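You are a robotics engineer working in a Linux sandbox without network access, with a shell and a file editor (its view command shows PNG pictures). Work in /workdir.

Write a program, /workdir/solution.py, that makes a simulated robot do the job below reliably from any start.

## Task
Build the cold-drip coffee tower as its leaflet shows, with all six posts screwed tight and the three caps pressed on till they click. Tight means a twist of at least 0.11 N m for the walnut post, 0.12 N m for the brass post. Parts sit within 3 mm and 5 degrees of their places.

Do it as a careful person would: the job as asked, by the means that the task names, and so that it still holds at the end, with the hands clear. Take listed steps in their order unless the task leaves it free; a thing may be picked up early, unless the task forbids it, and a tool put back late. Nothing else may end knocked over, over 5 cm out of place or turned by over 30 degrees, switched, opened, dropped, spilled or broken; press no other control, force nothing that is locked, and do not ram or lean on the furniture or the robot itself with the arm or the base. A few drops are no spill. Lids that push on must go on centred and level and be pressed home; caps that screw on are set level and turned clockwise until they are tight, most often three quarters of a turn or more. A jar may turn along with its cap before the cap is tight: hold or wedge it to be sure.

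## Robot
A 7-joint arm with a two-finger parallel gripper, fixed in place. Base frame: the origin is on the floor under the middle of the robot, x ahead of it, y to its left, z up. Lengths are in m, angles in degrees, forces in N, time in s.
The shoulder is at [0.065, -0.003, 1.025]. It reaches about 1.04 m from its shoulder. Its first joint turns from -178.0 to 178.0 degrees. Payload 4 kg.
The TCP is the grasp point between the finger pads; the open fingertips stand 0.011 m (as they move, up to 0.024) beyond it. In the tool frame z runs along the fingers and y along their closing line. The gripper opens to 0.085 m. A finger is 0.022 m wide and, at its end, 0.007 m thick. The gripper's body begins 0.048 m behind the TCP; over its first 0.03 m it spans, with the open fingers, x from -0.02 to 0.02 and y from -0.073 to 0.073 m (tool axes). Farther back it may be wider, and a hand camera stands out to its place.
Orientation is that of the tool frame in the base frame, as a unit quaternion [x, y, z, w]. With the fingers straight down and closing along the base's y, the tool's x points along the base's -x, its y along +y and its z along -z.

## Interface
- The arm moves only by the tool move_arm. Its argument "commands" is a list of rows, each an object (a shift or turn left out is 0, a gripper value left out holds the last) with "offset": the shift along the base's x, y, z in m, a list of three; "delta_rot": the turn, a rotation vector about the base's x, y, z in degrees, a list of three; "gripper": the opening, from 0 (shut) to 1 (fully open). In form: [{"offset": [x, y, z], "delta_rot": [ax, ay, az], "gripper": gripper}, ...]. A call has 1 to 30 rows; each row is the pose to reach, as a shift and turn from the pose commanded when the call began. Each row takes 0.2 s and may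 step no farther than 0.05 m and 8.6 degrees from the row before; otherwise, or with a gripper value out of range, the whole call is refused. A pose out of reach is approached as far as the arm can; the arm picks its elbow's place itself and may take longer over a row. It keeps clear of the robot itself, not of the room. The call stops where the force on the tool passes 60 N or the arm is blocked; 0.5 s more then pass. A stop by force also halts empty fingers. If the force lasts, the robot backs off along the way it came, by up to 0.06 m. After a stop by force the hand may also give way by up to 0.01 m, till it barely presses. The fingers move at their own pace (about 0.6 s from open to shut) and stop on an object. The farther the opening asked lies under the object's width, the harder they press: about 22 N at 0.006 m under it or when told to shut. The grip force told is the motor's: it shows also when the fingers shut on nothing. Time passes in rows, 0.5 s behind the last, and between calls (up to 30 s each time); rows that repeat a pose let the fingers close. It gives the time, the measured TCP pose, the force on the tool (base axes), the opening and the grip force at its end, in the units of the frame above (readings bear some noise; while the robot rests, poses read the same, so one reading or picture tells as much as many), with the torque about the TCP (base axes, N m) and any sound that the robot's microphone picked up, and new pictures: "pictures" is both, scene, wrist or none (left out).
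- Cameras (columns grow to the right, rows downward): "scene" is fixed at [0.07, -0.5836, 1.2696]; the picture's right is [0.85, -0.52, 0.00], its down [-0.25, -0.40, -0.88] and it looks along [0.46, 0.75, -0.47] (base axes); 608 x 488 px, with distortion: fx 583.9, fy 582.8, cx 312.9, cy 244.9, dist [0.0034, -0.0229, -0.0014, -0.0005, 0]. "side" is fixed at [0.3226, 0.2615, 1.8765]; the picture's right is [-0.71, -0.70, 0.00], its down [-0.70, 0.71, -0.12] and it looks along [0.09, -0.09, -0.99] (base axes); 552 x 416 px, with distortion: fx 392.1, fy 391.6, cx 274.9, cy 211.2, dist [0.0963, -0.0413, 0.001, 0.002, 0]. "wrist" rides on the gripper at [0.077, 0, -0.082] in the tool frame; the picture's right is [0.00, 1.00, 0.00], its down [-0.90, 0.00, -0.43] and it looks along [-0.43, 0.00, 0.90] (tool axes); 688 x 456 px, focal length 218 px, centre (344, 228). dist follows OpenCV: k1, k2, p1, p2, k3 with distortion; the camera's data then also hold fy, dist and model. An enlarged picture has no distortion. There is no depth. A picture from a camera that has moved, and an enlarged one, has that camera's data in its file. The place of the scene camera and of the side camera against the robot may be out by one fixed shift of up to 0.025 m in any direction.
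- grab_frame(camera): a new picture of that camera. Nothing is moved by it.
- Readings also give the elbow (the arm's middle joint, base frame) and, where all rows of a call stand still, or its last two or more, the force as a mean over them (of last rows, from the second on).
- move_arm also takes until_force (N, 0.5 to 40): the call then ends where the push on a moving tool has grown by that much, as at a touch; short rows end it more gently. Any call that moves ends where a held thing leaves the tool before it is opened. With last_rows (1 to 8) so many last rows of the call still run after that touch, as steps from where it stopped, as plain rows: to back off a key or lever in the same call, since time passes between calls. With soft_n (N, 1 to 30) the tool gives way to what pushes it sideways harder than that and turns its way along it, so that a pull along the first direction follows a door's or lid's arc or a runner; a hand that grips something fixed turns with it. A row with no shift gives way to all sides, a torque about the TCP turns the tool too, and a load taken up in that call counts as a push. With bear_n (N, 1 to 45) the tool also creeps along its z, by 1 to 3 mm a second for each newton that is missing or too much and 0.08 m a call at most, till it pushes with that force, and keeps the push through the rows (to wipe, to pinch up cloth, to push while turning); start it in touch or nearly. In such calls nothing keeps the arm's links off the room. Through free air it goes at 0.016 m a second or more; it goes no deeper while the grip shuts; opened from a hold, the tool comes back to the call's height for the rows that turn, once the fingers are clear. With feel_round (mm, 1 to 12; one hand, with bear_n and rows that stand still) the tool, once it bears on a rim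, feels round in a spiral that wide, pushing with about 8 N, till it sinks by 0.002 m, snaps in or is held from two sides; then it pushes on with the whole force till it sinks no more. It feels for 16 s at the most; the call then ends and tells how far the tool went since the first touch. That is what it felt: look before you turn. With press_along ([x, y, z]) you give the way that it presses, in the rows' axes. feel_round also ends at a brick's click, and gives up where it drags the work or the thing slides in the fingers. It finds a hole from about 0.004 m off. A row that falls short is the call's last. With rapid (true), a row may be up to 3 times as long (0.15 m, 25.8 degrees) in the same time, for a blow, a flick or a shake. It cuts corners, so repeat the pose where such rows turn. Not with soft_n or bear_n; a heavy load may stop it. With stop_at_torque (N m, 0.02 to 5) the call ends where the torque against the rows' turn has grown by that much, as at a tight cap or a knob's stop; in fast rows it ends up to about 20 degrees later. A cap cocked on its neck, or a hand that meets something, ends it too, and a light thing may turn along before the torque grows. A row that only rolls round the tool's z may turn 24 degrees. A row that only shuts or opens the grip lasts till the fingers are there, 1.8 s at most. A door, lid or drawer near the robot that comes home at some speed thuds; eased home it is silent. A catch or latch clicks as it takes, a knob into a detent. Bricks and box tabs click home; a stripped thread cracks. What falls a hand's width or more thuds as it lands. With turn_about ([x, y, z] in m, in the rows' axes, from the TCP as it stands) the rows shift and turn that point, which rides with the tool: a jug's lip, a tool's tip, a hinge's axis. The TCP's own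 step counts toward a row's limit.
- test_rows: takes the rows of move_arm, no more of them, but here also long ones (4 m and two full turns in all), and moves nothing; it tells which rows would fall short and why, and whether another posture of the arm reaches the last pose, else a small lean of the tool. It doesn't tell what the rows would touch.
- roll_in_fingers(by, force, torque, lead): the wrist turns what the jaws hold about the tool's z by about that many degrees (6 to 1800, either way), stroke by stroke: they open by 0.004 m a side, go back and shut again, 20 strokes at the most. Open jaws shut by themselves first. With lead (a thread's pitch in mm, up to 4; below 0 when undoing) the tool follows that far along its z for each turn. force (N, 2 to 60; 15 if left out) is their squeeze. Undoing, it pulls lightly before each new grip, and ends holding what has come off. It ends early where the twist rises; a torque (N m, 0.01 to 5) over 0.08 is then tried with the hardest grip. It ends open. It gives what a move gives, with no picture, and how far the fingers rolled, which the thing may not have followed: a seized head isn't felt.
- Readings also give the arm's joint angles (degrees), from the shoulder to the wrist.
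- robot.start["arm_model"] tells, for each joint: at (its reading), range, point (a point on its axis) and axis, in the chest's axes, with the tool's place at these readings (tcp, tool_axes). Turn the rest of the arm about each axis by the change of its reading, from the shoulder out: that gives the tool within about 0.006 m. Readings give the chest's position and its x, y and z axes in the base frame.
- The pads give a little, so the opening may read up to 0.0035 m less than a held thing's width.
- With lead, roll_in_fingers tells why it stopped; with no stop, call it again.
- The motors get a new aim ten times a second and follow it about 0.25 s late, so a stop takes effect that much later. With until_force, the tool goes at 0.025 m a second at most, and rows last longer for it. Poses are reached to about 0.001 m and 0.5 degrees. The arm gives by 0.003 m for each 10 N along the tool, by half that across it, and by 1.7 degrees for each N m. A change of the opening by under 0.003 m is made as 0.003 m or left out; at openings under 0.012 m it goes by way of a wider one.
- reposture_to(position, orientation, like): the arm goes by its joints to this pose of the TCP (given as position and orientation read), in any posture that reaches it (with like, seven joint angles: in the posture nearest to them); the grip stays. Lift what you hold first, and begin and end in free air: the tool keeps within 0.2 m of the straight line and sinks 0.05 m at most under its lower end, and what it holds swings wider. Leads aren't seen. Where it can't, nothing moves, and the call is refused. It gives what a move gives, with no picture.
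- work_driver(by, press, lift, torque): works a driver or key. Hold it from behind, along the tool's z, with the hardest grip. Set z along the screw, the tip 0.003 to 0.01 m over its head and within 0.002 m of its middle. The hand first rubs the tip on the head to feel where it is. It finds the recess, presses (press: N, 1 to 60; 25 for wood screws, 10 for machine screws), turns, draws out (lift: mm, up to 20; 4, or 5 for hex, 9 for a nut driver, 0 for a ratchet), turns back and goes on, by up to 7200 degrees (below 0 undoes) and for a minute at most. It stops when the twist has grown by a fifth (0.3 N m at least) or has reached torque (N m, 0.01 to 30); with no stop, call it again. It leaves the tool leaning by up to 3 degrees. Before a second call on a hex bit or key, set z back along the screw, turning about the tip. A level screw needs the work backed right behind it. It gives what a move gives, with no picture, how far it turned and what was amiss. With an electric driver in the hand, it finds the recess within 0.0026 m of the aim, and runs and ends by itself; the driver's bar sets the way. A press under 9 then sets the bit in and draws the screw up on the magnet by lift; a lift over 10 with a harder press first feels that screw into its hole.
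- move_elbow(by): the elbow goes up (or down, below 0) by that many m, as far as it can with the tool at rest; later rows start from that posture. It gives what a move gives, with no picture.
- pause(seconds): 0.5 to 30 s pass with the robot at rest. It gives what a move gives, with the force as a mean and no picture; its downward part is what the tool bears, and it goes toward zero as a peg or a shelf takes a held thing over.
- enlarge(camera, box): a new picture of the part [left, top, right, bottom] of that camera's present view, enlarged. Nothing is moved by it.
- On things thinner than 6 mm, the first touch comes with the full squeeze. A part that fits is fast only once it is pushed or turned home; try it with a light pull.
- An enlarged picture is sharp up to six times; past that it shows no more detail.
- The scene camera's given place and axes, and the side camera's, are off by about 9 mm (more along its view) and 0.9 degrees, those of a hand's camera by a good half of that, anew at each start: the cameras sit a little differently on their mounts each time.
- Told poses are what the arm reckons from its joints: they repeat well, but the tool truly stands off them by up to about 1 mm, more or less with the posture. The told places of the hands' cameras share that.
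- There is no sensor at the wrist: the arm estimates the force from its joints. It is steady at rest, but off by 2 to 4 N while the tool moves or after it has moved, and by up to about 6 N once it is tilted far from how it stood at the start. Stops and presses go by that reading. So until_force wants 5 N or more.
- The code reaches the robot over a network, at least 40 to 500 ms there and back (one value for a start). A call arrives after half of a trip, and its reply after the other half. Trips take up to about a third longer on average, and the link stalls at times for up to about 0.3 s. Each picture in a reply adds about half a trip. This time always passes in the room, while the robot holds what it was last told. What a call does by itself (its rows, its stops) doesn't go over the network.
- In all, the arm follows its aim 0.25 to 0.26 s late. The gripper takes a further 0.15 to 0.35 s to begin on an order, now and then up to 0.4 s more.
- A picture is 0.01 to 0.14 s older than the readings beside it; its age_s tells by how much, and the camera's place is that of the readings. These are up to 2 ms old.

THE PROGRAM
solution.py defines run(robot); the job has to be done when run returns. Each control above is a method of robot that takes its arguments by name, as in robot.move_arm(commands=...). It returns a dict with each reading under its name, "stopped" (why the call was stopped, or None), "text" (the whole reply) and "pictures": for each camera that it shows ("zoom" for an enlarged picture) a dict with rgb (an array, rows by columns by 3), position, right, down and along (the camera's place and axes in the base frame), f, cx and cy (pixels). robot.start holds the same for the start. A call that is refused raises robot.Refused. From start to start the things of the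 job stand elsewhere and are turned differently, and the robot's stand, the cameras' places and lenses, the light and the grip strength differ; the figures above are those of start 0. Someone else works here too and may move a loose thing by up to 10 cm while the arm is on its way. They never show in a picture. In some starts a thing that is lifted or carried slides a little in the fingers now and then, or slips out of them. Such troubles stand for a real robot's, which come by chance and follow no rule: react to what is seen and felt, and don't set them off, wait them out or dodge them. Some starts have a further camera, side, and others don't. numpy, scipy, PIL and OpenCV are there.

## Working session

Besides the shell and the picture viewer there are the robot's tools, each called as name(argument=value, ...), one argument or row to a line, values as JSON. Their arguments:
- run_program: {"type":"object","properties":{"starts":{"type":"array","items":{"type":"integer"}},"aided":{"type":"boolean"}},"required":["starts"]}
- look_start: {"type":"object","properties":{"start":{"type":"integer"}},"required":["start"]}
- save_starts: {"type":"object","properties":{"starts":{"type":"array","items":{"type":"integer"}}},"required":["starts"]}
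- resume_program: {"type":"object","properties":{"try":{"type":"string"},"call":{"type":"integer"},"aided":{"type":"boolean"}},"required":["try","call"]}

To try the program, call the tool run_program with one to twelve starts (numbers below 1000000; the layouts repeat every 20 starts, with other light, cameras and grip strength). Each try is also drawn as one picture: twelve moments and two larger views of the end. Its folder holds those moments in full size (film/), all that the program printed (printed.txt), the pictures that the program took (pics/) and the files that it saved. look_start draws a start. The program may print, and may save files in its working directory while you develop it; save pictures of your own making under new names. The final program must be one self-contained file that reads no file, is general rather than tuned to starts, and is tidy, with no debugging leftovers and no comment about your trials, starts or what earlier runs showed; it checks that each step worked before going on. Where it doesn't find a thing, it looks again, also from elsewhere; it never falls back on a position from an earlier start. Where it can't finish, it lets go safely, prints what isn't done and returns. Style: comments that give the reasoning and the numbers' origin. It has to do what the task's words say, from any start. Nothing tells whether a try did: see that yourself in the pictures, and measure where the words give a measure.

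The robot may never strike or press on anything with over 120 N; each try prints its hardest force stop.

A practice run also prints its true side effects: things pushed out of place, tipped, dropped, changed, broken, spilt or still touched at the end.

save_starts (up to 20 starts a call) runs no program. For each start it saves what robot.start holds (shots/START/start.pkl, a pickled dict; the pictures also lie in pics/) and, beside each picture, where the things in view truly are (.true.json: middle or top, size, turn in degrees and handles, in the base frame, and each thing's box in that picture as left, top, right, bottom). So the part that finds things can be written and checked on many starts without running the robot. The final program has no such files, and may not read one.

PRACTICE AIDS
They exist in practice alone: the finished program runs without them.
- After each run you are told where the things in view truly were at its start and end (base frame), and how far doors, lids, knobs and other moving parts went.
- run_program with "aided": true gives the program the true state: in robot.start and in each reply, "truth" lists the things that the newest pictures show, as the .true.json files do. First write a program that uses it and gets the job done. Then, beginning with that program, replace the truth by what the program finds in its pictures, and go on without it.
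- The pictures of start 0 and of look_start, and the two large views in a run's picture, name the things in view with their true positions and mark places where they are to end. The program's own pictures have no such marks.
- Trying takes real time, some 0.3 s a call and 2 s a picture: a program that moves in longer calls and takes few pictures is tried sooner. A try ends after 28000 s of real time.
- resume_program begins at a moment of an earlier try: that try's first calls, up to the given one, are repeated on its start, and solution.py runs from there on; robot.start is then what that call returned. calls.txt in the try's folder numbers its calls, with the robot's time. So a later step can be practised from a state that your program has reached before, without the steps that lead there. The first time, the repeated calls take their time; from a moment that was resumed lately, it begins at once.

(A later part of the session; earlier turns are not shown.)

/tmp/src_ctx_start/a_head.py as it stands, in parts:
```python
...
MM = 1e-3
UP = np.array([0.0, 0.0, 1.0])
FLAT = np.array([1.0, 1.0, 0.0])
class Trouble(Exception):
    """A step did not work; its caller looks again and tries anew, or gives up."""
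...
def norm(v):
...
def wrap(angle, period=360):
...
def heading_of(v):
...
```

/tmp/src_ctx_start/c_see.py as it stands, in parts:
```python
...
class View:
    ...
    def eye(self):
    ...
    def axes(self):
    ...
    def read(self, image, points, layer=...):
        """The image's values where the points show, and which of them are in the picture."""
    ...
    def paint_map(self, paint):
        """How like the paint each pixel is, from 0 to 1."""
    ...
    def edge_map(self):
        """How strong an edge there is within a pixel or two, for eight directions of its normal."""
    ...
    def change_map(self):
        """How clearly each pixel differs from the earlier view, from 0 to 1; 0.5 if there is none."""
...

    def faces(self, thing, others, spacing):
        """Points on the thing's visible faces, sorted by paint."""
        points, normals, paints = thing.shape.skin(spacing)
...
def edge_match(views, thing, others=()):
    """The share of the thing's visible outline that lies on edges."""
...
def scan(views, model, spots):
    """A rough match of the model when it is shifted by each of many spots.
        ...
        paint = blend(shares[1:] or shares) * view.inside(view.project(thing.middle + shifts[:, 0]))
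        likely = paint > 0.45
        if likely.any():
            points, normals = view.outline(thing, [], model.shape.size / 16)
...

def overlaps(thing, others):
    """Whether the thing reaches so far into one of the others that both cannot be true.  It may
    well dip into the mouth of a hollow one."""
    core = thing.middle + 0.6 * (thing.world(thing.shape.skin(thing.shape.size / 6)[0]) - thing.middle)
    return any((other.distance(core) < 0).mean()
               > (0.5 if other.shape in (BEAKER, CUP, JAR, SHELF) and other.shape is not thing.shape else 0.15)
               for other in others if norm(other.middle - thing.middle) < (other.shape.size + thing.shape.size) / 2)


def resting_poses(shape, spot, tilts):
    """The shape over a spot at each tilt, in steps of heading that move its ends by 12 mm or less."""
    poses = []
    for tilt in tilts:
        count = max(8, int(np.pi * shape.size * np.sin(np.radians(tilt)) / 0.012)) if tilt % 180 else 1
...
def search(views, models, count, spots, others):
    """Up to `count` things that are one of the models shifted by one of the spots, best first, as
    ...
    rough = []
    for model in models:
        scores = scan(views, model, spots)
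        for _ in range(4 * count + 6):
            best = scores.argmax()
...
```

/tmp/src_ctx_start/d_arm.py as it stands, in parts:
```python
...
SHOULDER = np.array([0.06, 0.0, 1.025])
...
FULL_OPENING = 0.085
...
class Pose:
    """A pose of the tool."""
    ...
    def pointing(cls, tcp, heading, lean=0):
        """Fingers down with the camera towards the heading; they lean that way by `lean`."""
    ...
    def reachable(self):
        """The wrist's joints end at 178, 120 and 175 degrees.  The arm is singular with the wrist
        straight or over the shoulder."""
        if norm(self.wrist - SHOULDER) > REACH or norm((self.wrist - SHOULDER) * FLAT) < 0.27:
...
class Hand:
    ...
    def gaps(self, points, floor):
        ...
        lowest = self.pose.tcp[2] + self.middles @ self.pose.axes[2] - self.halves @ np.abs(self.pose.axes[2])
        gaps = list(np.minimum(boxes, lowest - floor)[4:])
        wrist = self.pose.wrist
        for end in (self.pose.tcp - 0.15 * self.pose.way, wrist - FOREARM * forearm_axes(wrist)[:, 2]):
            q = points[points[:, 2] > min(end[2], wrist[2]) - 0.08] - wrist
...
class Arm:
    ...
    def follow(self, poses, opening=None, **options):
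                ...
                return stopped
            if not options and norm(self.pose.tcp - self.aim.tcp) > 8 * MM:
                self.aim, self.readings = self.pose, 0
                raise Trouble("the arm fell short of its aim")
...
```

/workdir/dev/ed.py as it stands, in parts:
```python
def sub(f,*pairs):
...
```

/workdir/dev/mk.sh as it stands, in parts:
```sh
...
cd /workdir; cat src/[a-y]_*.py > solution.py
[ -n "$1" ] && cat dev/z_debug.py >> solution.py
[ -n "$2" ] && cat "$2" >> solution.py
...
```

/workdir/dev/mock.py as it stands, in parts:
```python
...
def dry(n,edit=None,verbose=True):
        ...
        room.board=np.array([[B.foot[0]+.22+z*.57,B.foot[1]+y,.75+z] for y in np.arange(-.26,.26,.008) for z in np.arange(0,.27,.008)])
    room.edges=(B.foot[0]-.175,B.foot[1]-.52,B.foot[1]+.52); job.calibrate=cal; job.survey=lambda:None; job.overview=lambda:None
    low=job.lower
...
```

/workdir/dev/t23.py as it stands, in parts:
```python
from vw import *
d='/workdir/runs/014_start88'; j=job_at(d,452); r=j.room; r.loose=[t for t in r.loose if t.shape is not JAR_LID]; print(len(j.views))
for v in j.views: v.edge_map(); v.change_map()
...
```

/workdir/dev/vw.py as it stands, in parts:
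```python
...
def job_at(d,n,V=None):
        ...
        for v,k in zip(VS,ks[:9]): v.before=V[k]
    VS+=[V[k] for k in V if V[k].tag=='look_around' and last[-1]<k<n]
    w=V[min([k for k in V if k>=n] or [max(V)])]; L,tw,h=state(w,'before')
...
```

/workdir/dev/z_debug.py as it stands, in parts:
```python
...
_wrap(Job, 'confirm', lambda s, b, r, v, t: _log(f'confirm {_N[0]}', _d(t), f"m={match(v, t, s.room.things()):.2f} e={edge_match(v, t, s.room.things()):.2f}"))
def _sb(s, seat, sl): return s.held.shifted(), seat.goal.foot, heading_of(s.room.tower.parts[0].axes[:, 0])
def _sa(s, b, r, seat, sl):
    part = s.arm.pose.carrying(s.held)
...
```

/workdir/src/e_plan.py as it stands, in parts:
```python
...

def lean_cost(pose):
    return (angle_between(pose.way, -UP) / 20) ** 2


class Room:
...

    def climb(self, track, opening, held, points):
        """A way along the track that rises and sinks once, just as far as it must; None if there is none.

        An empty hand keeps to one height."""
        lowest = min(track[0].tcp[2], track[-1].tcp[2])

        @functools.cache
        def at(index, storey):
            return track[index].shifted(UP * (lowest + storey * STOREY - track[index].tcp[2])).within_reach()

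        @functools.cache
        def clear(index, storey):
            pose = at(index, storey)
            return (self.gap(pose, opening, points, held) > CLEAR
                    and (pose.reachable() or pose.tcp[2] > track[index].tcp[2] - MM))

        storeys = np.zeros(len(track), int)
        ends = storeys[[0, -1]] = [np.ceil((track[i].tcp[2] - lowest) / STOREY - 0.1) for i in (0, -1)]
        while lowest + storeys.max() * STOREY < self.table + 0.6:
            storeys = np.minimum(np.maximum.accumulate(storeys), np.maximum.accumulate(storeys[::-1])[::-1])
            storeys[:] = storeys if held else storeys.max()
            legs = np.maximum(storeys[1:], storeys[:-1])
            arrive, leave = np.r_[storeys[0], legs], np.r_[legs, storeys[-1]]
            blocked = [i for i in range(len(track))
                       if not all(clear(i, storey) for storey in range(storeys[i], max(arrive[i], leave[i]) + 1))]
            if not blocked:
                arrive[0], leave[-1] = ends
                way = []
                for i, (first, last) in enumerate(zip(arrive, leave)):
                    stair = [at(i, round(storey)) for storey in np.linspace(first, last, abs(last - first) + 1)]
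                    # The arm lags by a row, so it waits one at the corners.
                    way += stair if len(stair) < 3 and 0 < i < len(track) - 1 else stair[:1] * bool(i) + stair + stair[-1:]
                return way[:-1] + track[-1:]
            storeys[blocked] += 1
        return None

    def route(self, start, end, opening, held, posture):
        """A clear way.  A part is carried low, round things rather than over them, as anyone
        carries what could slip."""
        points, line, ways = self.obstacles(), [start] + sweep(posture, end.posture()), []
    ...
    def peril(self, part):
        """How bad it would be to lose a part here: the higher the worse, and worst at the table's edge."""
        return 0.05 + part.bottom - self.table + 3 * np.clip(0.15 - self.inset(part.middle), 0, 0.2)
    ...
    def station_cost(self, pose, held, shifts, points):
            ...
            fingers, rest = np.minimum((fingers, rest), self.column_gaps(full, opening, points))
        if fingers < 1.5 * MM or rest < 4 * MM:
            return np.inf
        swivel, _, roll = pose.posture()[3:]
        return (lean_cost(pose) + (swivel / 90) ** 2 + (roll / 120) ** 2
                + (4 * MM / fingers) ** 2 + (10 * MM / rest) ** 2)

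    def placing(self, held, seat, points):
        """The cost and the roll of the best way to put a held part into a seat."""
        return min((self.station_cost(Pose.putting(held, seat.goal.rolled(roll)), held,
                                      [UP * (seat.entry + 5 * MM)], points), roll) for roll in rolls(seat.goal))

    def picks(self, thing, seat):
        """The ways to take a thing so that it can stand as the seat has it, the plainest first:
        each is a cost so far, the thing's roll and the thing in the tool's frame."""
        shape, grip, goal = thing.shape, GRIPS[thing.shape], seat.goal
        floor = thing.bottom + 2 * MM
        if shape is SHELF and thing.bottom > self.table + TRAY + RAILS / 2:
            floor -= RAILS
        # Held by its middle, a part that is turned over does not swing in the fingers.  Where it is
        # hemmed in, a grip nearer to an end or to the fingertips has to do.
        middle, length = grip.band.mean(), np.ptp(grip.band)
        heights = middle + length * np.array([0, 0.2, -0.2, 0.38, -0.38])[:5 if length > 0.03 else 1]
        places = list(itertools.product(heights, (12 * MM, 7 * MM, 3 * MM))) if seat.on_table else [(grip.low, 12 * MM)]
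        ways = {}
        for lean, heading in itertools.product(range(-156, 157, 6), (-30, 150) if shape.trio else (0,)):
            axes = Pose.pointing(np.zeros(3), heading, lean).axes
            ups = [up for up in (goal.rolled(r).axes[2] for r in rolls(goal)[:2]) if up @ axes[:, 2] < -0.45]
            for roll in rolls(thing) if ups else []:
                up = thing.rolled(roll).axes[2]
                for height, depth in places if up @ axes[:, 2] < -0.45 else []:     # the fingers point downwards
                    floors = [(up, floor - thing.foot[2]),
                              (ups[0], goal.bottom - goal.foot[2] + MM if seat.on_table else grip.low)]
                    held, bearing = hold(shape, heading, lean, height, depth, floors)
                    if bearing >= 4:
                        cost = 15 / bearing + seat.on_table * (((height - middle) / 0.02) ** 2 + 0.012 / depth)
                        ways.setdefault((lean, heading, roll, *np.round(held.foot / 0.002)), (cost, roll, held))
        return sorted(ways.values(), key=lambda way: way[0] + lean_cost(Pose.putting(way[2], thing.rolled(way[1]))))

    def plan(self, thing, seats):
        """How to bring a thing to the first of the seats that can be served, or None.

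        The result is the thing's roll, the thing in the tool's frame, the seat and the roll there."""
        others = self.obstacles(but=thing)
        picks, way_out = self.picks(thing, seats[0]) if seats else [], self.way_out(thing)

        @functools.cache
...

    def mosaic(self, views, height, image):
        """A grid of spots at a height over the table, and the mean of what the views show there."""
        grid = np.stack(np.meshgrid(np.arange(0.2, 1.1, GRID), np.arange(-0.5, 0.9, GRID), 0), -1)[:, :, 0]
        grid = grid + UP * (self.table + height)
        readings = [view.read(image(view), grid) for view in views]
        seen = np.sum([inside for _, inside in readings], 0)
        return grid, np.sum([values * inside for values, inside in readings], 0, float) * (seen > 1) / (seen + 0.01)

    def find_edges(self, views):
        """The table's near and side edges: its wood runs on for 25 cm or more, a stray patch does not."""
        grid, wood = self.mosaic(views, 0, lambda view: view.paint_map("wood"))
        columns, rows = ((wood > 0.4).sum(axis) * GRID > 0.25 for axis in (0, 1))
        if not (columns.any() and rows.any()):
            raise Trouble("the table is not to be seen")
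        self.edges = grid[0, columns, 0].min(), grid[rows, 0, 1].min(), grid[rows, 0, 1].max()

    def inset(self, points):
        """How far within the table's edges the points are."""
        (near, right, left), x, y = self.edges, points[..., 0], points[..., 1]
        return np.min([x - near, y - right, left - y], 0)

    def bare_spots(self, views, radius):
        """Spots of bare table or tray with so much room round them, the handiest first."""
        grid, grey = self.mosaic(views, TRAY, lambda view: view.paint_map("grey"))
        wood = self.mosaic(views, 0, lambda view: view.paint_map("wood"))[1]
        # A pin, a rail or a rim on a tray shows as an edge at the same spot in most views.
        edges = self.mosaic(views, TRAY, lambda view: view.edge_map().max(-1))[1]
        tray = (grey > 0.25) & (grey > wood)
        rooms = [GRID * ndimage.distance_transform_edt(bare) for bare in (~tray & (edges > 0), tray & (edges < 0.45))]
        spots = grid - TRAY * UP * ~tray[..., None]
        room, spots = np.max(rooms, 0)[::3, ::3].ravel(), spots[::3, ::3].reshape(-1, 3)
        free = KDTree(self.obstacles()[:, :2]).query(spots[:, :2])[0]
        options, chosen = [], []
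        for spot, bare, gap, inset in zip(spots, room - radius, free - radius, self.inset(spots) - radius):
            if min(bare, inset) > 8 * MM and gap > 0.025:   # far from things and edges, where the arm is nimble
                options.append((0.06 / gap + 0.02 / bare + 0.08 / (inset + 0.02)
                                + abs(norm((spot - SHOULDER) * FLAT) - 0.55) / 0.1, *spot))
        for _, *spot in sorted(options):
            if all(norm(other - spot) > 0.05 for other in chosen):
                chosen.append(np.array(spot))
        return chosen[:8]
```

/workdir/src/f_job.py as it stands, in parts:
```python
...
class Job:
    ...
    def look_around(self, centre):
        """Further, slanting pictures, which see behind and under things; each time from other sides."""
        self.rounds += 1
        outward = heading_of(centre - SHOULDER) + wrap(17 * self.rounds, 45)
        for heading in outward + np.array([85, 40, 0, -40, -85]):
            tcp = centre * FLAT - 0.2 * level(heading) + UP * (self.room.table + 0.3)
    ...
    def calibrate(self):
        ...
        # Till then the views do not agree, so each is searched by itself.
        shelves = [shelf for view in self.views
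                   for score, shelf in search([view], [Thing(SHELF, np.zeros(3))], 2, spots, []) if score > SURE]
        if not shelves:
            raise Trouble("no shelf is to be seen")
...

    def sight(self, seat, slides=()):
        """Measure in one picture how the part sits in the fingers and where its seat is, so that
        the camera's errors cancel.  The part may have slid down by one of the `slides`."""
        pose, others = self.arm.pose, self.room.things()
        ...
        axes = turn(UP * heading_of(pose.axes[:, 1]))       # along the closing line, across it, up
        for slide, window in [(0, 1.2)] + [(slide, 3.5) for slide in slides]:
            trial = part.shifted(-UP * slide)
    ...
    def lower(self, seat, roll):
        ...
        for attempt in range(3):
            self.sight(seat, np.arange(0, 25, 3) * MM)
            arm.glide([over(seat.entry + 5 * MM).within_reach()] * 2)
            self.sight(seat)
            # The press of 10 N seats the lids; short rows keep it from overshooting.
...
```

```bash
cd /workdir; for f in src/[a-y]_*.py; do awk -v f=$f 'length>110 {print f":"NR": "$0}' $f; done
```

```text
src/c_see.py:302:                > (0.5 if other.shape in (BEAKER, CUP, JAR, SHELF) and other.shape is not thing.shape else 0.15)
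src/c_see.py:303:                for other in others if norm(other.middle - thing.middle) < (other.shape.size + thing.shape.size) / 2)
src/c_see.py:381:     points = points[(points[:, 2] > table + 0.035) & (points[:, 2] < table + 0.35) & (norm(points[:, :2]) < 1.2)]
src/d_arm.py:167:     return [pose.shifted(UP * up).within_reach() for up in np.linspace(0, rise, int(np.ceil(rise / 0.03)) + 1)]
src/e_plan.py:124:         maps = [view.change_map() * np.max([view.paint_map(p) for p in shape.paints if p], 0) for view in views]
src/e_plan.py:175:                        if not all(clear(i, storey) for storey in range(storeys[i], max(arrive[i], leave[i]) + 1))]
src/e_plan.py:180:                     stair = [at(i, round(storey)) for storey in np.linspace(first, last, abs(last - first) + 1)]
src/e_plan.py:182:                     way += stair if len(stair) < 3 and 0 < i < len(track) - 1 else stair[:1] * bool(i) + stair + stair[-1:]
src/e_plan.py:260:                                       [UP * (seat.entry + 5 * MM)], points), roll) for roll in rolls(seat.goal))
src/e_plan.py:273:         places = list(itertools.product(heights, (12 * MM, 7 * MM, 3 * MM))) if seat.on_table else [(grip.low, 12 * MM)]
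src/e_plan.py:280:                 for height, depth in places if up @ axes[:, 2] < -0.45 else []:     # the fingers point downwards
src/e_plan.py:285:                         cost = 15 / bearing + seat.on_table * (((height - middle) / 0.02) ** 2 + 0.012 / depth)
src/e_plan.py:286:                         ways.setdefault((lean, heading, roll, *np.round(held.foot / 0.002)), (cost, roll, held))
src/e_plan.py:287:         return sorted(ways.values(), key=lambda way: way[0] + lean_cost(Pose.putting(way[2], thing.rolled(way[1]))))
src/e_plan.py:348:         return grid, np.sum([values * inside for values, inside in readings], 0, float) * (seen > 1) / (seen + 0.01)
src/e_plan.py:370:         rooms = [GRID * ndimage.distance_transform_edt(bare) for bare in (~tray & (edges > 0), tray & (edges < 0.45))]
src/e_plan.py:376:             if min(bare, inset) > 8 * MM and gap > 0.025:   # far from things and edges, where the arm is nimble
src/f_job.py:66:             if pose.reachable() and self.room.column_gaps([pose], FULL_OPENING, self.room.obstacles()).min() > CLEAR:
src/f_job.py:72:         return self.arm.close_up(np.concatenate([points + shift for shift in margin * np.r_[np.eye(3), -np.eye(3)]]),
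src/f_job.py:87:                    for score, shelf in search([view], [Thing(SHELF, np.zeros(3))], 2, spots, []) if score > SURE]
src/f_job.py:149:             for score, thing in search(self.views, models, count + 1, spots, room.things()) if len(spots) else []:
src/f_job.py:358:             near = [other for other in room.loose if other is not thing and norm(other.middle - thing.middle) < 0.2]
src/f_job.py:371:         trials = [part.shifted(), goal.shifted(UP * seat.rest)]     # where it was let go, and where it should be
src/f_job.py:392:         for _ in range(5):                          # the thread takes three turns, a call makes two and a half
```

```bash
cd /workdir; python - <<'E'
import sys; sys.path.insert(0,'dev')
from ed import *
# ---------------- c_see
cut('c_see.py','def overlaps(thing, others):','def resting_poses(','''def overlaps(thing, others):
    """Whether the thing reaches so far into one of the others that both cannot be true.  It may
    well dip half way into the mouth of a hollow one."""
    core = thing.middle + 0.6 * (thing.world(thing.shape.skin(thing.shape.size / 6)[0]) - thing.middle)
    for other in others:
        hollow = other.shape in (BEAKER, CUP, JAR, SHELF) and other.shape is not thing.shape
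        if (norm(other.middle - thing.middle) < (other.shape.size + thing.shape.size) / 2
                and (other.distance(core) < 0).mean() > (0.5 if hollow else 0.15)):
            return True
    return False


''')
sub('c_see.py',("""    points = points[(points[:, 2] > table + 0.035) & (points[:, 2] < table + 0.35) & (norm(points[:, :2]) < 1.2)]
""","""    heights = points[:, 2] - table          # over the trays and the flat parts, and not beyond the table
    points = points[(heights > 0.035) & (heights < 0.35) & (norm(points[:, :2]) < 1.2)]
"""),
("""        likely = paint > 0.45
""","""        likely = paint > 0.45               # the edges cost more, so they are read only here
"""),
("""    def faces(self, thing, others, spacing):
        \"\"\"Points on the thing's visible faces, sorted by paint.\"\"\"""","""    def faces(self, thing, others, spacing):
        \"\"\"Points on the thing's visible faces, sorted by paint; those seen at a graze are left out.\"\"\""""),
)
# ---------------- d_arm
sub('d_arm.py',("""    return [pose.shifted(UP * up).within_reach() for up in np.linspace(0, rise, int(np.ceil(rise / 0.03)) + 1)]
""","""    steps = np.linspace(0, rise, int(np.ceil(rise / 0.03)) + 1)
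    return [pose.shifted(UP * step).within_reach() for step in steps]
"""),
("""        gaps = list(np.minimum(boxes, lowest - floor)[4:])
        wrist = self.pose.wrist
""","""        gaps = list(np.minimum(boxes, lowest - floor)[4:])
        wrist = self.pose.wrist         # the links before and behind it are rods of 48 mm radius
"""),
('''        """The wrist's joints end at 178, 120 and 175 degrees.  The arm is singular with the wrist
        straight or over the shoulder."""''','''        """The wrist's joints end at 178, 120 and 175 degrees, and a margin is kept.  The arm is
        singular with the wrist straight or over the shoulder."""'''),
("""            if not options and norm(self.pose.tcp - self.aim.tcp) > 8 * MM:
""","""            if not options and norm(self.pose.tcp - self.aim.tcp) > 8 * MM:     # a free move ends within 1 mm
"""),
)
# ---------------- e_plan
sub('e_plan.py',("""        maps = [view.change_map() * np.max([view.paint_map(p) for p in shape.paints if p], 0) for view in views]
""","""        paints = set(shape.paints) - {None}
        maps = [view.change_map() * np.max([view.paint_map(paint) for paint in paints], 0) for view in views]
"""))
cut('e_plan.py','    def climb(self','    def route(self','''    def climb(self, track, opening, held, points):
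        """A way along the track that rises and sinks once, just as far as it must, or None.  An empty
        hand keeps to one height."""
        lowest = min(track[0].tcp[2], track[-1].tcp[2])

        @functools.cache
        def at(index, storey):
            return track[index].shifted(UP * (lowest + storey * STOREY - track[index].tcp[2])).within_reach()

        @functools.cache
        def clear(index, storey):
            pose = at(index, storey)
            return (self.gap(pose, opening, points, held) > CLEAR
                    and (pose.reachable() or pose.tcp[2] > track[index].tcp[2] - MM))

        storeys = np.zeros(len(track), int)
        ends = storeys[[0, -1]] = [np.ceil((track[i].tcp[2] - lowest) / STOREY - 0.1) for i in (0, -1)]
        while True:
            if lowest + storeys.max() * STOREY >= self.table + 0.6:     # nearly twice the tower's height
                return None
            storeys = np.minimum(np.maximum.accumulate(storeys), np.maximum.accumulate(storeys[::-1])[::-1])
            storeys[:] = storeys if held else storeys.max()
            legs = np.maximum(storeys[1:], storeys[:-1])
            arrive, leave = np.r_[storeys[0], legs], np.r_[legs, storeys[-1]]
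            blocked = [i for i, top in enumerate(np.maximum(arrive, leave))
                       if not all(clear(i, storey) for storey in range(storeys[i], top + 1))]
            if not blocked:
                break
            storeys[blocked] += 1
        arrive[0], leave[-1] = ends
        way = []
        for i, (first, last) in enumerate(zip(arrive, leave)):
            stair = [at(i, round(storey)) for storey in np.linspace(first, last, abs(last - first) + 1)]
            if len(stair) > 2 or i in (0, len(track) - 1):      # the arm lags a row, so it waits at corners
                stair = stair[:1] * bool(i) + stair + stair[-1:]
            way += stair
        return way[:-1] + track[-1:]

''')
cut('e_plan.py','    def placing(self','    def plan(self','''    def placing(self, held, seat, points):
        """The cost and the roll of the best way to put a held part into a seat."""
        goal, shifts = seat.goal, [UP * (seat.entry + 5 * MM)]
        return min((self.station_cost(Pose.putting(held, goal.rolled(roll)), held, shifts, points), roll)
                   for roll in rolls(goal))

    def picks(self, thing, seat):
        """The ways to take a thing so that it can stand as the seat has it, the plainest first:
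        each is a cost so far, the thing's roll and the thing in the tool's frame."""
        shape, grip, goal = thing.shape, GRIPS[thing.shape], seat.goal
        floor = thing.bottom + 2 * MM           # for the fingertips; they may dip between the rails
        if shape is SHELF and thing.bottom > self.table + TRAY + RAILS / 2:
            floor -= RAILS
        middle, length = grip.band.mean(), np.ptp(grip.band)
        places, goal_floor = [(grip.low, 12 * MM)], grip.low
        if seat.on_table:
            # Held by its middle, a part that is turned over does not swing in the fingers.  Where it
            # is hemmed in, a grip nearer to an end or to the fingertips has to do.
            heights = middle + length * np.array([0, 0.2, -0.2, 0.38, -0.38] if length > 0.03 else [0])
            places = list(itertools.product(heights, (12 * MM, 7 * MM, 3 * MM)))
            goal_floor = goal.bottom - goal.foot[2] + MM
        ways = {}
        for lean, heading in itertools.product(range(-156, 157, 6), (-30, 150) if shape.trio else (0,)):
            # At both ends the fingers must point downwards, within 63 degrees.
            way = Pose.pointing(np.zeros(3), heading, lean).way
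            goal_ups = [up for roll in rolls(goal)[:2] if (up := goal.rolled(roll).axes[2]) @ way < -0.45]
            for roll in rolls(thing) if goal_ups else []:
                up = thing.rolled(roll).axes[2]
                floors = [(up, floor - thing.foot[2]), (goal_ups[0], goal_floor)]
                for height, depth in places if up @ way < -0.45 else []:
                    held, bearing = hold(shape, heading, lean, height, depth, floors)
                    if bearing >= 4:
                        shaky = ((height - middle) / 0.02) ** 2 + 0.012 / depth if seat.on_table else 0
                        key = (lean, heading, roll, *np.round(held.foot / 0.002))
                        ways.setdefault(key, (15 / bearing + shaky, roll, held))
        return sorted(ways.values(),
                      key=lambda way: way[0] + lean_cost(Pose.putting(way[2], thing.rolled(way[1]))))

''')
cut('e_plan.py','    def mosaic(self',None,'''    def mosaic(self, views, height, image):
        """A grid of spots at a height over the table, and the mean of what the views show there;
        0 where fewer than two of them show the spot."""
        grid = np.stack(np.meshgrid(np.arange(0.2, 1.1, GRID), np.arange(-0.5, 0.9, GRID), 0), -1)[:, :, 0]
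        grid = grid + UP * (self.table + height)
        values, inside = map(np.array, zip(*(view.read(image(view), grid) for view in views)))
        seen = inside.sum(0)
        return grid, (values * inside).sum(0, float) * (seen > 1) / (seen + 0.01)

    def find_edges(self, views):
        """The table's near and side edges: its wood runs on for 25 cm or more, a stray patch does not."""
        grid, wood = self.mosaic(views, 0, lambda view: view.paint_map("wood"))
        columns, rows = ((wood > 0.4).sum(axis) * GRID > 0.25 for axis in (0, 1))
        if not (columns.any() and rows.any()):
            raise Trouble("the table is not to be seen")
        self.edges = grid[0, columns, 0].min(), grid[rows, 0, 1].min(), grid[rows, 0, 1].max()

    def inset(self, points):
        """How far within the table's edges the points are."""
        (near, right, left), x, y = self.edges, points[..., 0], points[..., 1]
        return np.min([x - near, y - right, left - y], 0)

    def bare_spots(self, views, radius):
        """Spots of bare table or tray with so much room round them, the handiest first: far from
        things and from the table's edges, and 0.55 m from the shoulder, where the arm is nimblest."""
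        grid, grey = self.mosaic(views, TRAY, lambda view: view.paint_map("grey"))
        wood = self.mosaic(views, 0, lambda view: view.paint_map("wood"))[1]
        # A pin, a rail or a rim on a tray shows as an edge at the same spot in most views.
        edges = self.mosaic(views, TRAY, lambda view: view.edge_map().max(-1))[1]
        tray = (grey > 0.25) & (grey > wood)
        room = GRID * np.maximum(ndimage.distance_transform_edt(~tray & (edges > 0)),
                                 ndimage.distance_transform_edt(tray & (edges < 0.45)))
        spots = grid - TRAY * UP * ~tray[..., None]
        room, spots = room[::3, ::3].ravel(), spots[::3, ::3].reshape(-1, 3)
        free = KDTree(self.obstacles()[:, :2]).query(spots[:, :2])[0]
        options, chosen = [], []
        for spot, bare, gap, inset in zip(spots, room - radius, free - radius, self.inset(spots) - radius):
            if min(bare, inset) > 8 * MM and gap > 0.025:
                options.append((0.06 / gap + 0.02 / bare + 0.08 / (inset + 0.02)
                                + abs(norm((spot - SHOULDER) * FLAT) - 0.55) / 0.1, *spot))
        for _, *spot in sorted(options):
            if all(norm(other - spot) > 0.05 for other in chosen):
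                chosen.append(np.array(spot))
        return chosen[:8]
''')
sub('e_plan.py',('''        """How bad it would be to lose a part here: the higher the worse, and worst at the table's edge."""''',
'''        """How bad it would be to lose a part here: the higher the worse, and worst within the 15 cm
        from the table's edge that it might bounce or roll."""'''),
("""        if fingers < 1.5 * MM or rest < 4 * MM:
""","""        if fingers < 1.5 * MM or rest < 4 * MM:         # the fingers' place is known best
"""),
("""        swivel, _, roll = pose.posture()[3:]
        return (lean_cost""","""        swivel, _, roll = pose.posture()[3:]            # each term is 1 where it begins to be awkward
        return (lean_cost"""),
("""def lean_cost(pose):
""","""def lean_cost(pose):
    \"\"\"A leaning hand feels forces less truly and needs more room; 20 degrees count as 1.\"\"\"
"""),
)
# ---------------- f_job
sub('f_job.py',("""        self.rounds += 1
        outward = heading_of(centre - SHOULDER) + wrap(17 * self.rounds, 45)
""","""        self.rounds += 1
        outward, points = heading_of(centre - SHOULDER) + wrap(17 * self.rounds, 45), self.room.obstacles()
"""),
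("self.room.column_gaps([pose], FULL_OPENING, self.room.obstacles()).min() > CLEAR","self.room.column_gaps([pose], FULL_OPENING, points).min() > CLEAR"),
("""        return self.arm.close_up(np.concatenate([points + shift for shift in margin * np.r_[np.eye(3), -np.eye(3)]]),
                                 self.camera)
""","""        shifts = margin * np.r_[np.eye(3), -np.eye(3)]
        return self.arm.close_up(np.concatenate([points + shift for shift in shifts]), self.camera)
"""),
("""        shelves = [shelf for view in self.views
                   for score, shelf in search([view], [Thing(SHELF, np.zeros(3))], 2, spots, []) if score > SURE]
""","""        models = [Thing(SHELF, np.zeros(3))]
        shelves = [shelf for view in self.views
                   for score, shelf in search([view], models, 2, spots, []) if score > SURE]
"""),
("""            for score, thing in search(self.views, models, count + 1, spots, room.things()) if len(spots) else []:
""","""            for score, thing in search(self.views, models, count + 1, spots, room.things()):
"""),
("""            near = [other for other in room.loose if other is not thing and norm(other.middle - thing.middle) < 0.2]
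""","""            near = [other for other in room.loose if 0 < norm(other.middle - thing.middle) < 0.2]
"""),
("""        trials = [part.shifted(), goal.shifted(UP * seat.rest)]     # where it was let go, and where it should be
""","""        trials = [part.shifted(), goal.shifted(UP * seat.rest)]     # as it was let go, and as it should be
"""),
("""        for _ in range(5):                          # the thread takes three turns, a call makes two and a half
""","""        for _ in range(5):              # the thread takes three turns, and a call makes two and a half
"""))
sub('c_see.py',("""    for model in models:
        scores = scan(views, model, spots)
""","""    for model in models if len(spots) else []:
        scores = scan(views, model, spots)
"""))
E
for f in src/[a-y]_*.py; do awk -v f=$f 'length>110 {print f":"NR": "$0}' $f; done; cat /tmp/m1.txt /tmp/m2.txt; dev/mk.sh d
```

```text
12 t=595 calls=239 pics=92 cpu=191 bea 6/6 r-4/-3 | cap* 20/0 r-14/-110 | cap* 36/54 r-51/-130 | cap 6/6 r-38/-10 | cap 6/6 r-55/-8
6 t=601 calls=240 pics=92 cpu=216 bea 12/12 r6/9 | wal 6/6 r4/-3 | cap* 42/48 r-18/-139 | cap* 36/54 r-50/-125 | cap 6/6 r8/2 | jar 6/6 r7/7
1 t=539 calls=217 pics=82 cpu=201 bea 36/36 r12/-122 | wal 6/6 r7/3 | bra 6/6 r6/8 | cap 6/6 r-48/2 | jar 6/6 r-6/-4
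0 t=528 calls=218 pics=82 cpu=169 bea 18/18 r-8/-46 | wal 6/6 r8/1
8 t=535 calls=218 pics=82 cpu=200 bea 3/12 r-33/-6 | cap 6/6 r-42/-5 | cap 6/6 r-58/-11 | jar 6/6 r-41/-4
13 t=541 calls=218 pics=82 cpu=230 bea 30/30 r8/-115 | cap 6/6 r-45/5
1942 solution.py
```

```bash
sleep 200; cat /tmp/m1.txt /tmp/m2.txt | cut -c1-200; ps aux | grep mock | head
```

```text
12 t=595 calls=239 pics=92 cpu=191 bea 6/6 r-4/-3 | cap* 20/0 r-14/-110 | cap* 36/54 r-51/-130 | cap 6/6 r-38/-10 | cap 6/6 r-55/-8
6 t=601 calls=240 pics=92 cpu=216 bea 12/12 r6/9 | wal 6/6 r4/-3 | cap* 42/48 r-18/-139 | cap* 36/54 r-50/-125 | cap 6/6 r8/2 | jar 6/6 r7/7
1 t=539 calls=217 pics=82 cpu=201 bea 36/36 r12/-122 | wal 6/6 r7/3 | bra 6/6 r6/8 | cap 6/6 r-48/2 | jar 6/6 r-6/-4
10 t=565 calls=230 pics=87 cpu=198 bea 36/36 r-4/-123 | cap* 0/0 r6/-0
0 t=528 calls=218 pics=82 cpu=169 bea 18/18 r-8/-46 | wal 6/6 r8/1
8 t=535 calls=218 pics=82 cpu=200 bea 3/12 r-33/-6 | cap 6/6 r-42/-5 | cap 6/6 r-58/-11 | jar 6/6 r-41/-4
13 t=541 calls=218 pics=82 cpu=230 bea 30/30 r8/-115 | cap 6/6 r-45/5
2 t=543 calls=219 pics=82 cpu=187 bea 30/30 r3/113 | wal 6/6 r4/-3 | cap 6/6 r-75/4 | cap 12/12 r-57/-2 | cap 6/6 r-51/2 | jar 6/6 r7/7
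agent     5814  0.0  0.0   4320  2580 ?        S    06:30   0:00 grep mock
```

```bash
cd /workdir/dev; export OMP_NUM_THREADS=1 OPENBLAS_NUM_THREADS=1; pkill -f mock.py; cat > t27.py <<'E'
from vw import *
d='/workdir/runs/014_start99'; V=views(d); n=min(k for k in V if V[k].tag not in('overview','calibrate','look_around')); j=job_at(d,n,V)
j.first_views=list(j.views); j.room.tower=Tower(); j.room.loose=[]; j.lost_at=None; j.rounds=0; j.look_around=lambda c:print('look around'); t=time.time(); j.survey(); print(time.time()-t,len(j.room.loose),j.room.edges,len(j.room.board))
for u in j.room.loose: print(u.shape.name,u.foot*1e3,round(u.tilt))
# replay of the lid's sights
d='/workdir/runs/014_start88'; V=views(d); j=job_at(d,63,V)
for n,sl in((63,np.arange(0,25,3)*MM),(65,()),(68,np.arange(0,25,3)*MM)):
    v=V[n]; j.arm=type('A',(),dict(pose=v.pose)); j.close_up=lambda *a,**k:v; h=j.held.shifted()
    j.sight(j.seat(1),sl); print(n,(j.held.foot-h.foot)*1e3,edge_match([v],v.pose.carrying(j.held),j.room.things()))
E
(python t27.py > /tmp/a.txt 2>&1 &); python mock.py 12 ; cat /tmp/a.txt
```

```text
12 t=595 calls=239 pics=92 cpu=225 bea 6/6 r-4/-3 | bea 0/0 r16/-3 | wal 0/0 r-5/-4 | wal 0/0 r-0/35 | wal 0/0 r4/-9 | she 0/0 r24/46 | fil 0/0 r-35/-3 | dri 0/0 r6/-3 | bra 0/0 r-10/-4 | bra 0/0 r-5/5 | bra 0/0 r-0/6 | she 0/0 r-42/-23 | cap* 20/0 r-14/-110 | cap* 36/54 r-51/-130 | cap 0/0 r15/-4 | cap 6/6 r-38/-10 | cap 6/6 r-55/-8 | jar 0/0 r1/-3 | jar 0/0 r-6/-3
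79.19617056846619 17 (np.float64(0.3960000000000002), np.float64(-0.4159999999999999), np.float64(0.624000000000001)) 2074
shelf [690.52 -89.34 765.67] 0
shelf [518.54 -89.31 765.94] 0
jar [635.3  320.53 757.68] 0
beaker [717.86 370.77 753.73] 7
beaker lid [ 490.41 -212.11  758.29] 1
filter cup [635.28 245.85 757.18] 1
drip screen [ 580.45 -212.57  758.45] 0
jar lid [ 675.45 -212.66  757.71] 1
brass post [529.94 415.38 757.18] 0
brass post [529.98 355.47 757.29] 0
brass post [530.03 295.62 757.36] 0
walnut post [465.19 295.05 757.72] 0
walnut post [465.4  415.5  756.96] 0
walnut post [465.3  355.21 757.69] 0
cap [550.49 224.36 758.31] 1
cap [515.5  240.25 758.28] 1
cap [750.57 164.43 749.47] 2
63 [-0.98  0.06 -0.08] 0.5139867173069056
65 [-0.06 -0.08 -0.03] 0.22281119214468684
68 [-1.14  0.76  7.58] 0.5123485403592303
```

```bash
cd /workdir; python - <<'E'
import sys; sys.path.insert(0,'dev')
from ed import *
sub('f_job.py',("def sight(self, seat, slides=()):","def sight(self, seat):"),
("The part may have slid down by one of the `slides`.","The part may have slid down by as much as the pads allow."),
("[(slide, 3.5) for slide in slides]:","[(slide * MM, 3.5) for slide in range(0, 25, 3)]:"),
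("self.sight(seat, np.arange(0, 25, 3) * MM)","self.sight(seat)"))
s=open('dev/z_debug.py').read().replace('def _sb(s, seat, sl)','def _sb(s, seat)').replace('def _sa(s, b, r, seat, sl)','def _sa(s, b, r, seat)'); open('dev/z_debug.py','w').write(s)
E
cd dev; export OMP_NUM_THREADS=1 OPENBLAS_NUM_THREADS=1; cat > t28.py <<'E'
from vw import *
import re
for d in sys.argv[1:]:
    d='/workdir/runs/'+d; V=views(d); ks=[k for k in V if V[k].tag=='sight']; j=Job.__new__(Job); j.room=Room(); last=None; out=[]
    for k in ks:
        v=V[k]; L,tw,h=state(v,'before'); j.room.loose,j.room.tower=L,tw
        if last is None or k-last>2: j.held=v.pose.holding(h); out.append('\n '+h.shape.name)
        last=k; j.arm=type('A',(),dict(pose=v.pose)); j.close_up=lambda *a,**k:v; b=j.held.shifted()
        j.sight(Seat(h.shape,h)); used=v.pose.holding(state(v,'after')[2]) if state(v,'after')[2] else j.held
        np.set_printoptions(precision=1)
        out.append(f'{k} {(j.held.foot-b.foot)*1e3} d{norm(j.held.foot-used.foot)*1e3:.1f} e{edge_match([v],v.pose.carrying(j.held),L+tw.parts):.2f}')
    print(d[-7:],' '.join(out),flush=True)
E
(python t28.py 014_start88 013_start70 > /tmp/a.txt 2>&1 &); python t28.py 014_start99 013_start73 >/tmp/b.txt; sleep 10; cat /tmp/a.txt /tmp/b.txt | sed 's/  */ /g'
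```

```text
start88 
 beaker 45 [-0.5 0.4 -0.5] d0.3 e0.76 47 [0.1 0.6 0. ] d0.3 e0.77 
 beaker lid 63 [-1. 0.1 -0.1] d0.0 e0.51 65 [-0.7 -0. 7.9] d8.3 e0.55 
 beaker lid 68 [0.6 0.1 0.6] d1.0 e0.24 70 [ 0.4 -0.5 0.5] d1.5 e0.31 
 beaker lid 74 [ 0.2 -0.5 0.2] d1.7 e0.29 76 [ 0.1 -0.1 0.1] d1.6 e0.35 
 beaker lid 81 [-0.5 -0.4 -0.3] d0.4 e0.22 83 [ 0.5 -0.1 0.5] d1.3 e0.26 
 beaker lid 120 [-0.9 0.1 -0.1] d0.0 e0.53 122 [0.1 0.2 0. ] d0.0 e0.53 
 walnut post 133 [0.1 0.5 0. ] d0.0 e0.67 135 [-0.3 -0.2 -0.3] d0.3 e0.61 
 walnut post 152 [0.8 1.3 0. ] d0.0 e0.57 154 [-0.1 -0.4 -0. ] d0.0 e0.64 
 walnut post 171 [ 0.2 0.4 -0. ] d0.0 e0.63 173 [-0. -0.2 -0. ] d0.0 e0.59 
 shelf 191 [0.8 1.6 0.7] d0.7 e0.78 193 [-0.1 -0.1 -0.1] d0.8 e0.78 
 filter cup 208 [-0.4 0.7 -0.2] d0.2 e0.62 210 [ 0.2 -0.1 0.2] d0.0 e0.64 
 drip screen 221 [3.1 0.1 7.6] d0.0 e0.70 223 [-0.1 -0.3 -0.1] d0.1 e0.74 
 brass post 235 [ 0.3 -0. 0.4] d0.6 e0.74 237 [ 0.1 0.6 -0.4] d0.1 e0.74 
 brass post 254 [0.7 0.1 0. ] d0.0 e0.73 256 [ 0.3 -0.4 -0.1] d0.5 e0.73 
 brass post 274 [0.4 1. 0.1] d0.2 e0.68 276 [0.4 0.4 0.1] d0.2 e0.72 
 shelf 296 [-0.8 -0.4 0.9] d0.0 e0.82 298 [-0.5 0.5 -0.5] d0.7 e0.73 
 cap 313 [0.8 0.6 0. ] d0.0 e0.82 315 [ 0.1 -0. -0. ] d0.0 e0.86 
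 cap 334 [-0.2 0.3 -0.2] d0.2 e0.91 336 [0.6 0.3 0. ] d0.2 e0.89 
 cap 389 [ 0.3 1.1 -0. ] d0.0 e0.86 391 [ 0.1 -0.2 0.1] d0.1 e0.82 
 jar 410 [0.2 0.4 0. ] d0.0 e0.77 412 [-0.1 0.3 -0.1] d0.1 e0.75
start70 
 beaker 44 [-0.2 0. -0.1] d0.0 e0.75 46 [ 0.1 -0.7 0.1] d0.0 e0.73 
 beaker lid 88 [-0.6 0.4 -0. ] d0.2 e0.48 90 [ 0. -0.3 0.1] d0.2 e0.55 
 walnut post 101 [-0. 0.6 0.1] d0.4 e0.64 103 [-0.2 0. 0.1] d0.2 e0.64 
 walnut post 120 [0.6 1. 0.1] d0.3 e0.66 122 [-0.2 -0.3 -0.3] d0.3 e0.69 
 walnut post 139 [ 0.1 0.6 -0.1] d0.1 e0.63 141 [-0.1 0. -0.1] d0.1 e0.61 
 shelf 159 [-0.2 0.8 -0.3] d0.1 e0.82 161 [ 0.2 -0.3 0.3] d0.0 e0.82 
 filter cup 176 [-0.4 -0.4 -0.2] d0.2 e0.60 178 [ 0.7 -0.1 0.1] d0.3 e0.60 
 drip screen 189 [-0.4 0. -0. ] d0.0 e0.70 191 [ 0. -0.3 -0. ] d0.0 e0.71 
 brass post 203 [0.1 0.1 0. ] d0.0 e0.73 205 [-0.3 -0.2 -0.1] d0.1 e0.73 
 brass post 222 [-0.5 0.3 -0.2] d0.1 e0.67 224 [ 0.4 -0.2 -0. ] d0.1 e0.69 
 brass post 243 [ 0.3 0.7 -0. ] d0.1 e0.67 245 [-0.2 -0.1 -0.2] d0.2 e0.68 
 brass post 248 [ 0.4 0.1 -0. ] d0.2 e0.61 250 [-0.2 -0.1 -0.2] d0.4 e0.68 
 shelf 271 [-0.6 0. -0.1] d0.2 e0.67 273 [ 0. -0.2 0.1] d0.2 e0.68 
 cap 288 [ 0.2 -0.2 0. ] d0.1 e0.85 290 [-0.1 0.1 -0.1] d0.1 e0.87 
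 cap 308 [-0.3 -0.3 -0.3] d0.1 e0.82 310 [ 0. -0. -0.] d0.1 e0.81 
 cap 329 [0.4 0.2 0. ] d0.1 e0.84 331 [-0.1 0. -0.2] d0.1 e0.86 
 jar 350 [0.1 0.7 0. ] d0.1 e0.72 352 [-0.1 -0.2 -0.2] d0.1 e0.65 
 jar lid 365 [ 0.5 -0.3 0.4] d0.2 e0.76 367 [-0.3 -0. -0. ] d0.3 e0.79
start99 
 beaker 45 [-0. -0.9 -0. ] d0.0 e0.75 47 [-0.1 0.2 -0. ] d0.0 e0.77 
 beaker lid 63 [-1.3 -0.5 4.5] d0.0 e0.52 65 [ 0.1 -0.1 0.1] d0.1 e0.55 
 walnut post 76 [-0.5 -0.4 -0.4] d0.4 e0.64 78 [ 0.5 -0.3 0. ] d0.3 e0.65 
 walnut post 95 [-0.3 -0.2 -0.2] d0.3 e0.61 97 [-0.1 -0. -0. ] d0.2 e0.65 
 walnut post 114 [ 0. -0.2 -0. ] d0.0 e0.56 116 [ 0.2 0.6 -0. ] d0.0 e0.57 
 shelf 200 [ 0.8 -0.9 0. ] d0.0 e0.73 202 [ 0.1 -0. 0. ] d0.0 e0.78 
 filter cup 217 [-0.1 0.1 15.1] d0.0 e0.55 219 [ 0. -0.3 0.1] d0.0 e0.57 
 drip screen 265 [0.2 0.6 0. ] d0.0 e0.60 267 [-0.3 -0.1 -0.1] d0.1 e0.57 
 brass post 314 [-0.3 -0.1 0.4] d1.3 e0.56 316 [-0.4 -0.2 0.3] d2.8 e0.65 
 brass post 332 [ 0.8 -0.5 -0.6] d0.0 e0.73 334 [ 0.8 0.2 -0.6] d0.0 e0.79 
 brass post 349 [ 0.2 -0.6 0. ] d0.0 e0.73 351 [-0.1 -0.1 -0. ] d0.0 e0.76 
 brass post 368 [ 0.5 -0.7 0. ] d0.0 e0.71 370 [-0.1 -0.1 -0.1] d0.2 e0.74 
 brass post 388 [ 0.2 0. -0.1] d0.1 e0.73 390 [-0.2 -0.2 -0. ] d0.1 e0.75 
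 shelf 410 [-0.1 -0.6 -0. ] d0.0 e0.64 412 [-0.3 -0.2 -0.1] d0.0 e0.79 
 cap 466 [0.2 0.9 0.2] d0.1 e0.75 468 [ 0.2 -0.6 0.2] d0.4 e0.70 
 cap 483 [-1. 0.1 -0.7] d0.4 e0.90 485 [-0.1 -0.1 -0. ] d0.3 e0.73 
 cap 501 [-0.1 -0.2 -0. ] d0.0 e0.76 503 [ 0.4 -0.3 0. ] d0.0 e0.82 
 cap 521 [ 0.1 -0.7 -0. ] d0.0 e0.87 523 [-0.1 0.3 -0.1] d0.1 e0.87 
 cap 542 [-0.1 -0.8 -0.2] d0.2 e0.81 544 [ 0. -0.1 -0. ] d0.1 e0.83 
 jar 563 [-0.5 -1.1 -0.3] d0.3 e0.73 565 [-0. 0.2 -0.1] d0.4 e0.72 
 jar 568 [ 3.3 -0.1 0.1] d0.0 e0.74 570 [ 0.2 0.1 -0. ] d0.0 e0.71 
 jar lid 583 [ 0.7 -0.4 0.7] d0.7 e0.80 585 [-0.2 -0.1 -0.3] d0.3 e0.79
start73 
 beaker 42 [1.3 0.4 1.2] d13.6 e0.81 44 [0.1 0.1 0.1] d11.1 e0.79 
 beaker lid 87 [ 0. -0.1 0. ] d0.0 e0.46 89 [-0.2 0.2 0. ] d0.1 e0.52 
 walnut post 100 [-0.4 0.9 -0. ] d0.0 e0.50 102 [0.5 0.2 0. ] d0.2 e0.50 
 walnut post 119 [-0.2 -0.6 -0.2] d0.1 e0.72 121 [ 0.2 0.4 -0. ] d0.2 e0.67 
 walnut post 138 [0.5 1.1 0. ] d0.2 e0.62 140 [-0.1 0.6 -0.1] d0.2 e0.65 
 shelf 158 [0.1 0.4 0. ] d0.0 e0.76 160 [-0. 0.3 -0.1] d0.0 e0.76 
 filter cup 175 [0.1 0.8 0.3] d0.1 e0.55 177 [0.3 0.2 0. ] d0.1 e0.54 
 drip screen 188 [-0.6 0.6 -0.2] d0.1 e0.63 190 [-1.1 -0.1 -0. ] d0.1 e0.58 
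 brass post 202 [0.5 0.9 0. ] d0.0 e0.68 204 [-0. -0.5 -0.1] d0.1 e0.71 
 brass post 221 [-0. 0.3 0.1] d0.1 e0.63 223 [0.4 0.4 0.4] d0.2 e0.60 
 brass post 242 [0.4 0.9 0. ] d0.1 e0.70 244 [-0.1 -0.2 -0.2] d0.2 e0.73 
 shelf 264 [-0.1 0.6 0. ] d0.0 e0.71 266 [ 0.2 -0.2 0. ] d0.0 e0.73 
 cap 282 [0.4 0.9 0. ] d0.1 e0.85 284 [ 0.2 -0. 0.2] d0.0 e0.85 
 cap 303 [0.4 1.1 0.3] d0.2 e0.84 305 [-0.3 -0.2 -0.3] d0.0 e0.83 
 cap 308 [0.3 0.3 0.2] d0.1 e0.84 310 [-0.1 -0.5 -0.2] d0.1 e0.83 
 cap 330 [-0. 1. -0.] d0.0 e0.84 332 [-0.1 0.2 -0.2] d0.1 e0.86 
 jar 351 [-0. 0.8 -0.1] d0.0 e0.61 353 [ 0.6 -0.3 0. ] d0.2 e0.63 
 jar lid 429 [-0.3 0.8 -0.4] d0.2 e0.73 431 [0.4 0.2 0. ] d0.4 e0.74
```

```bash
cd /workdir; dev/mk.sh d
```

```text
1942 solution.py
```

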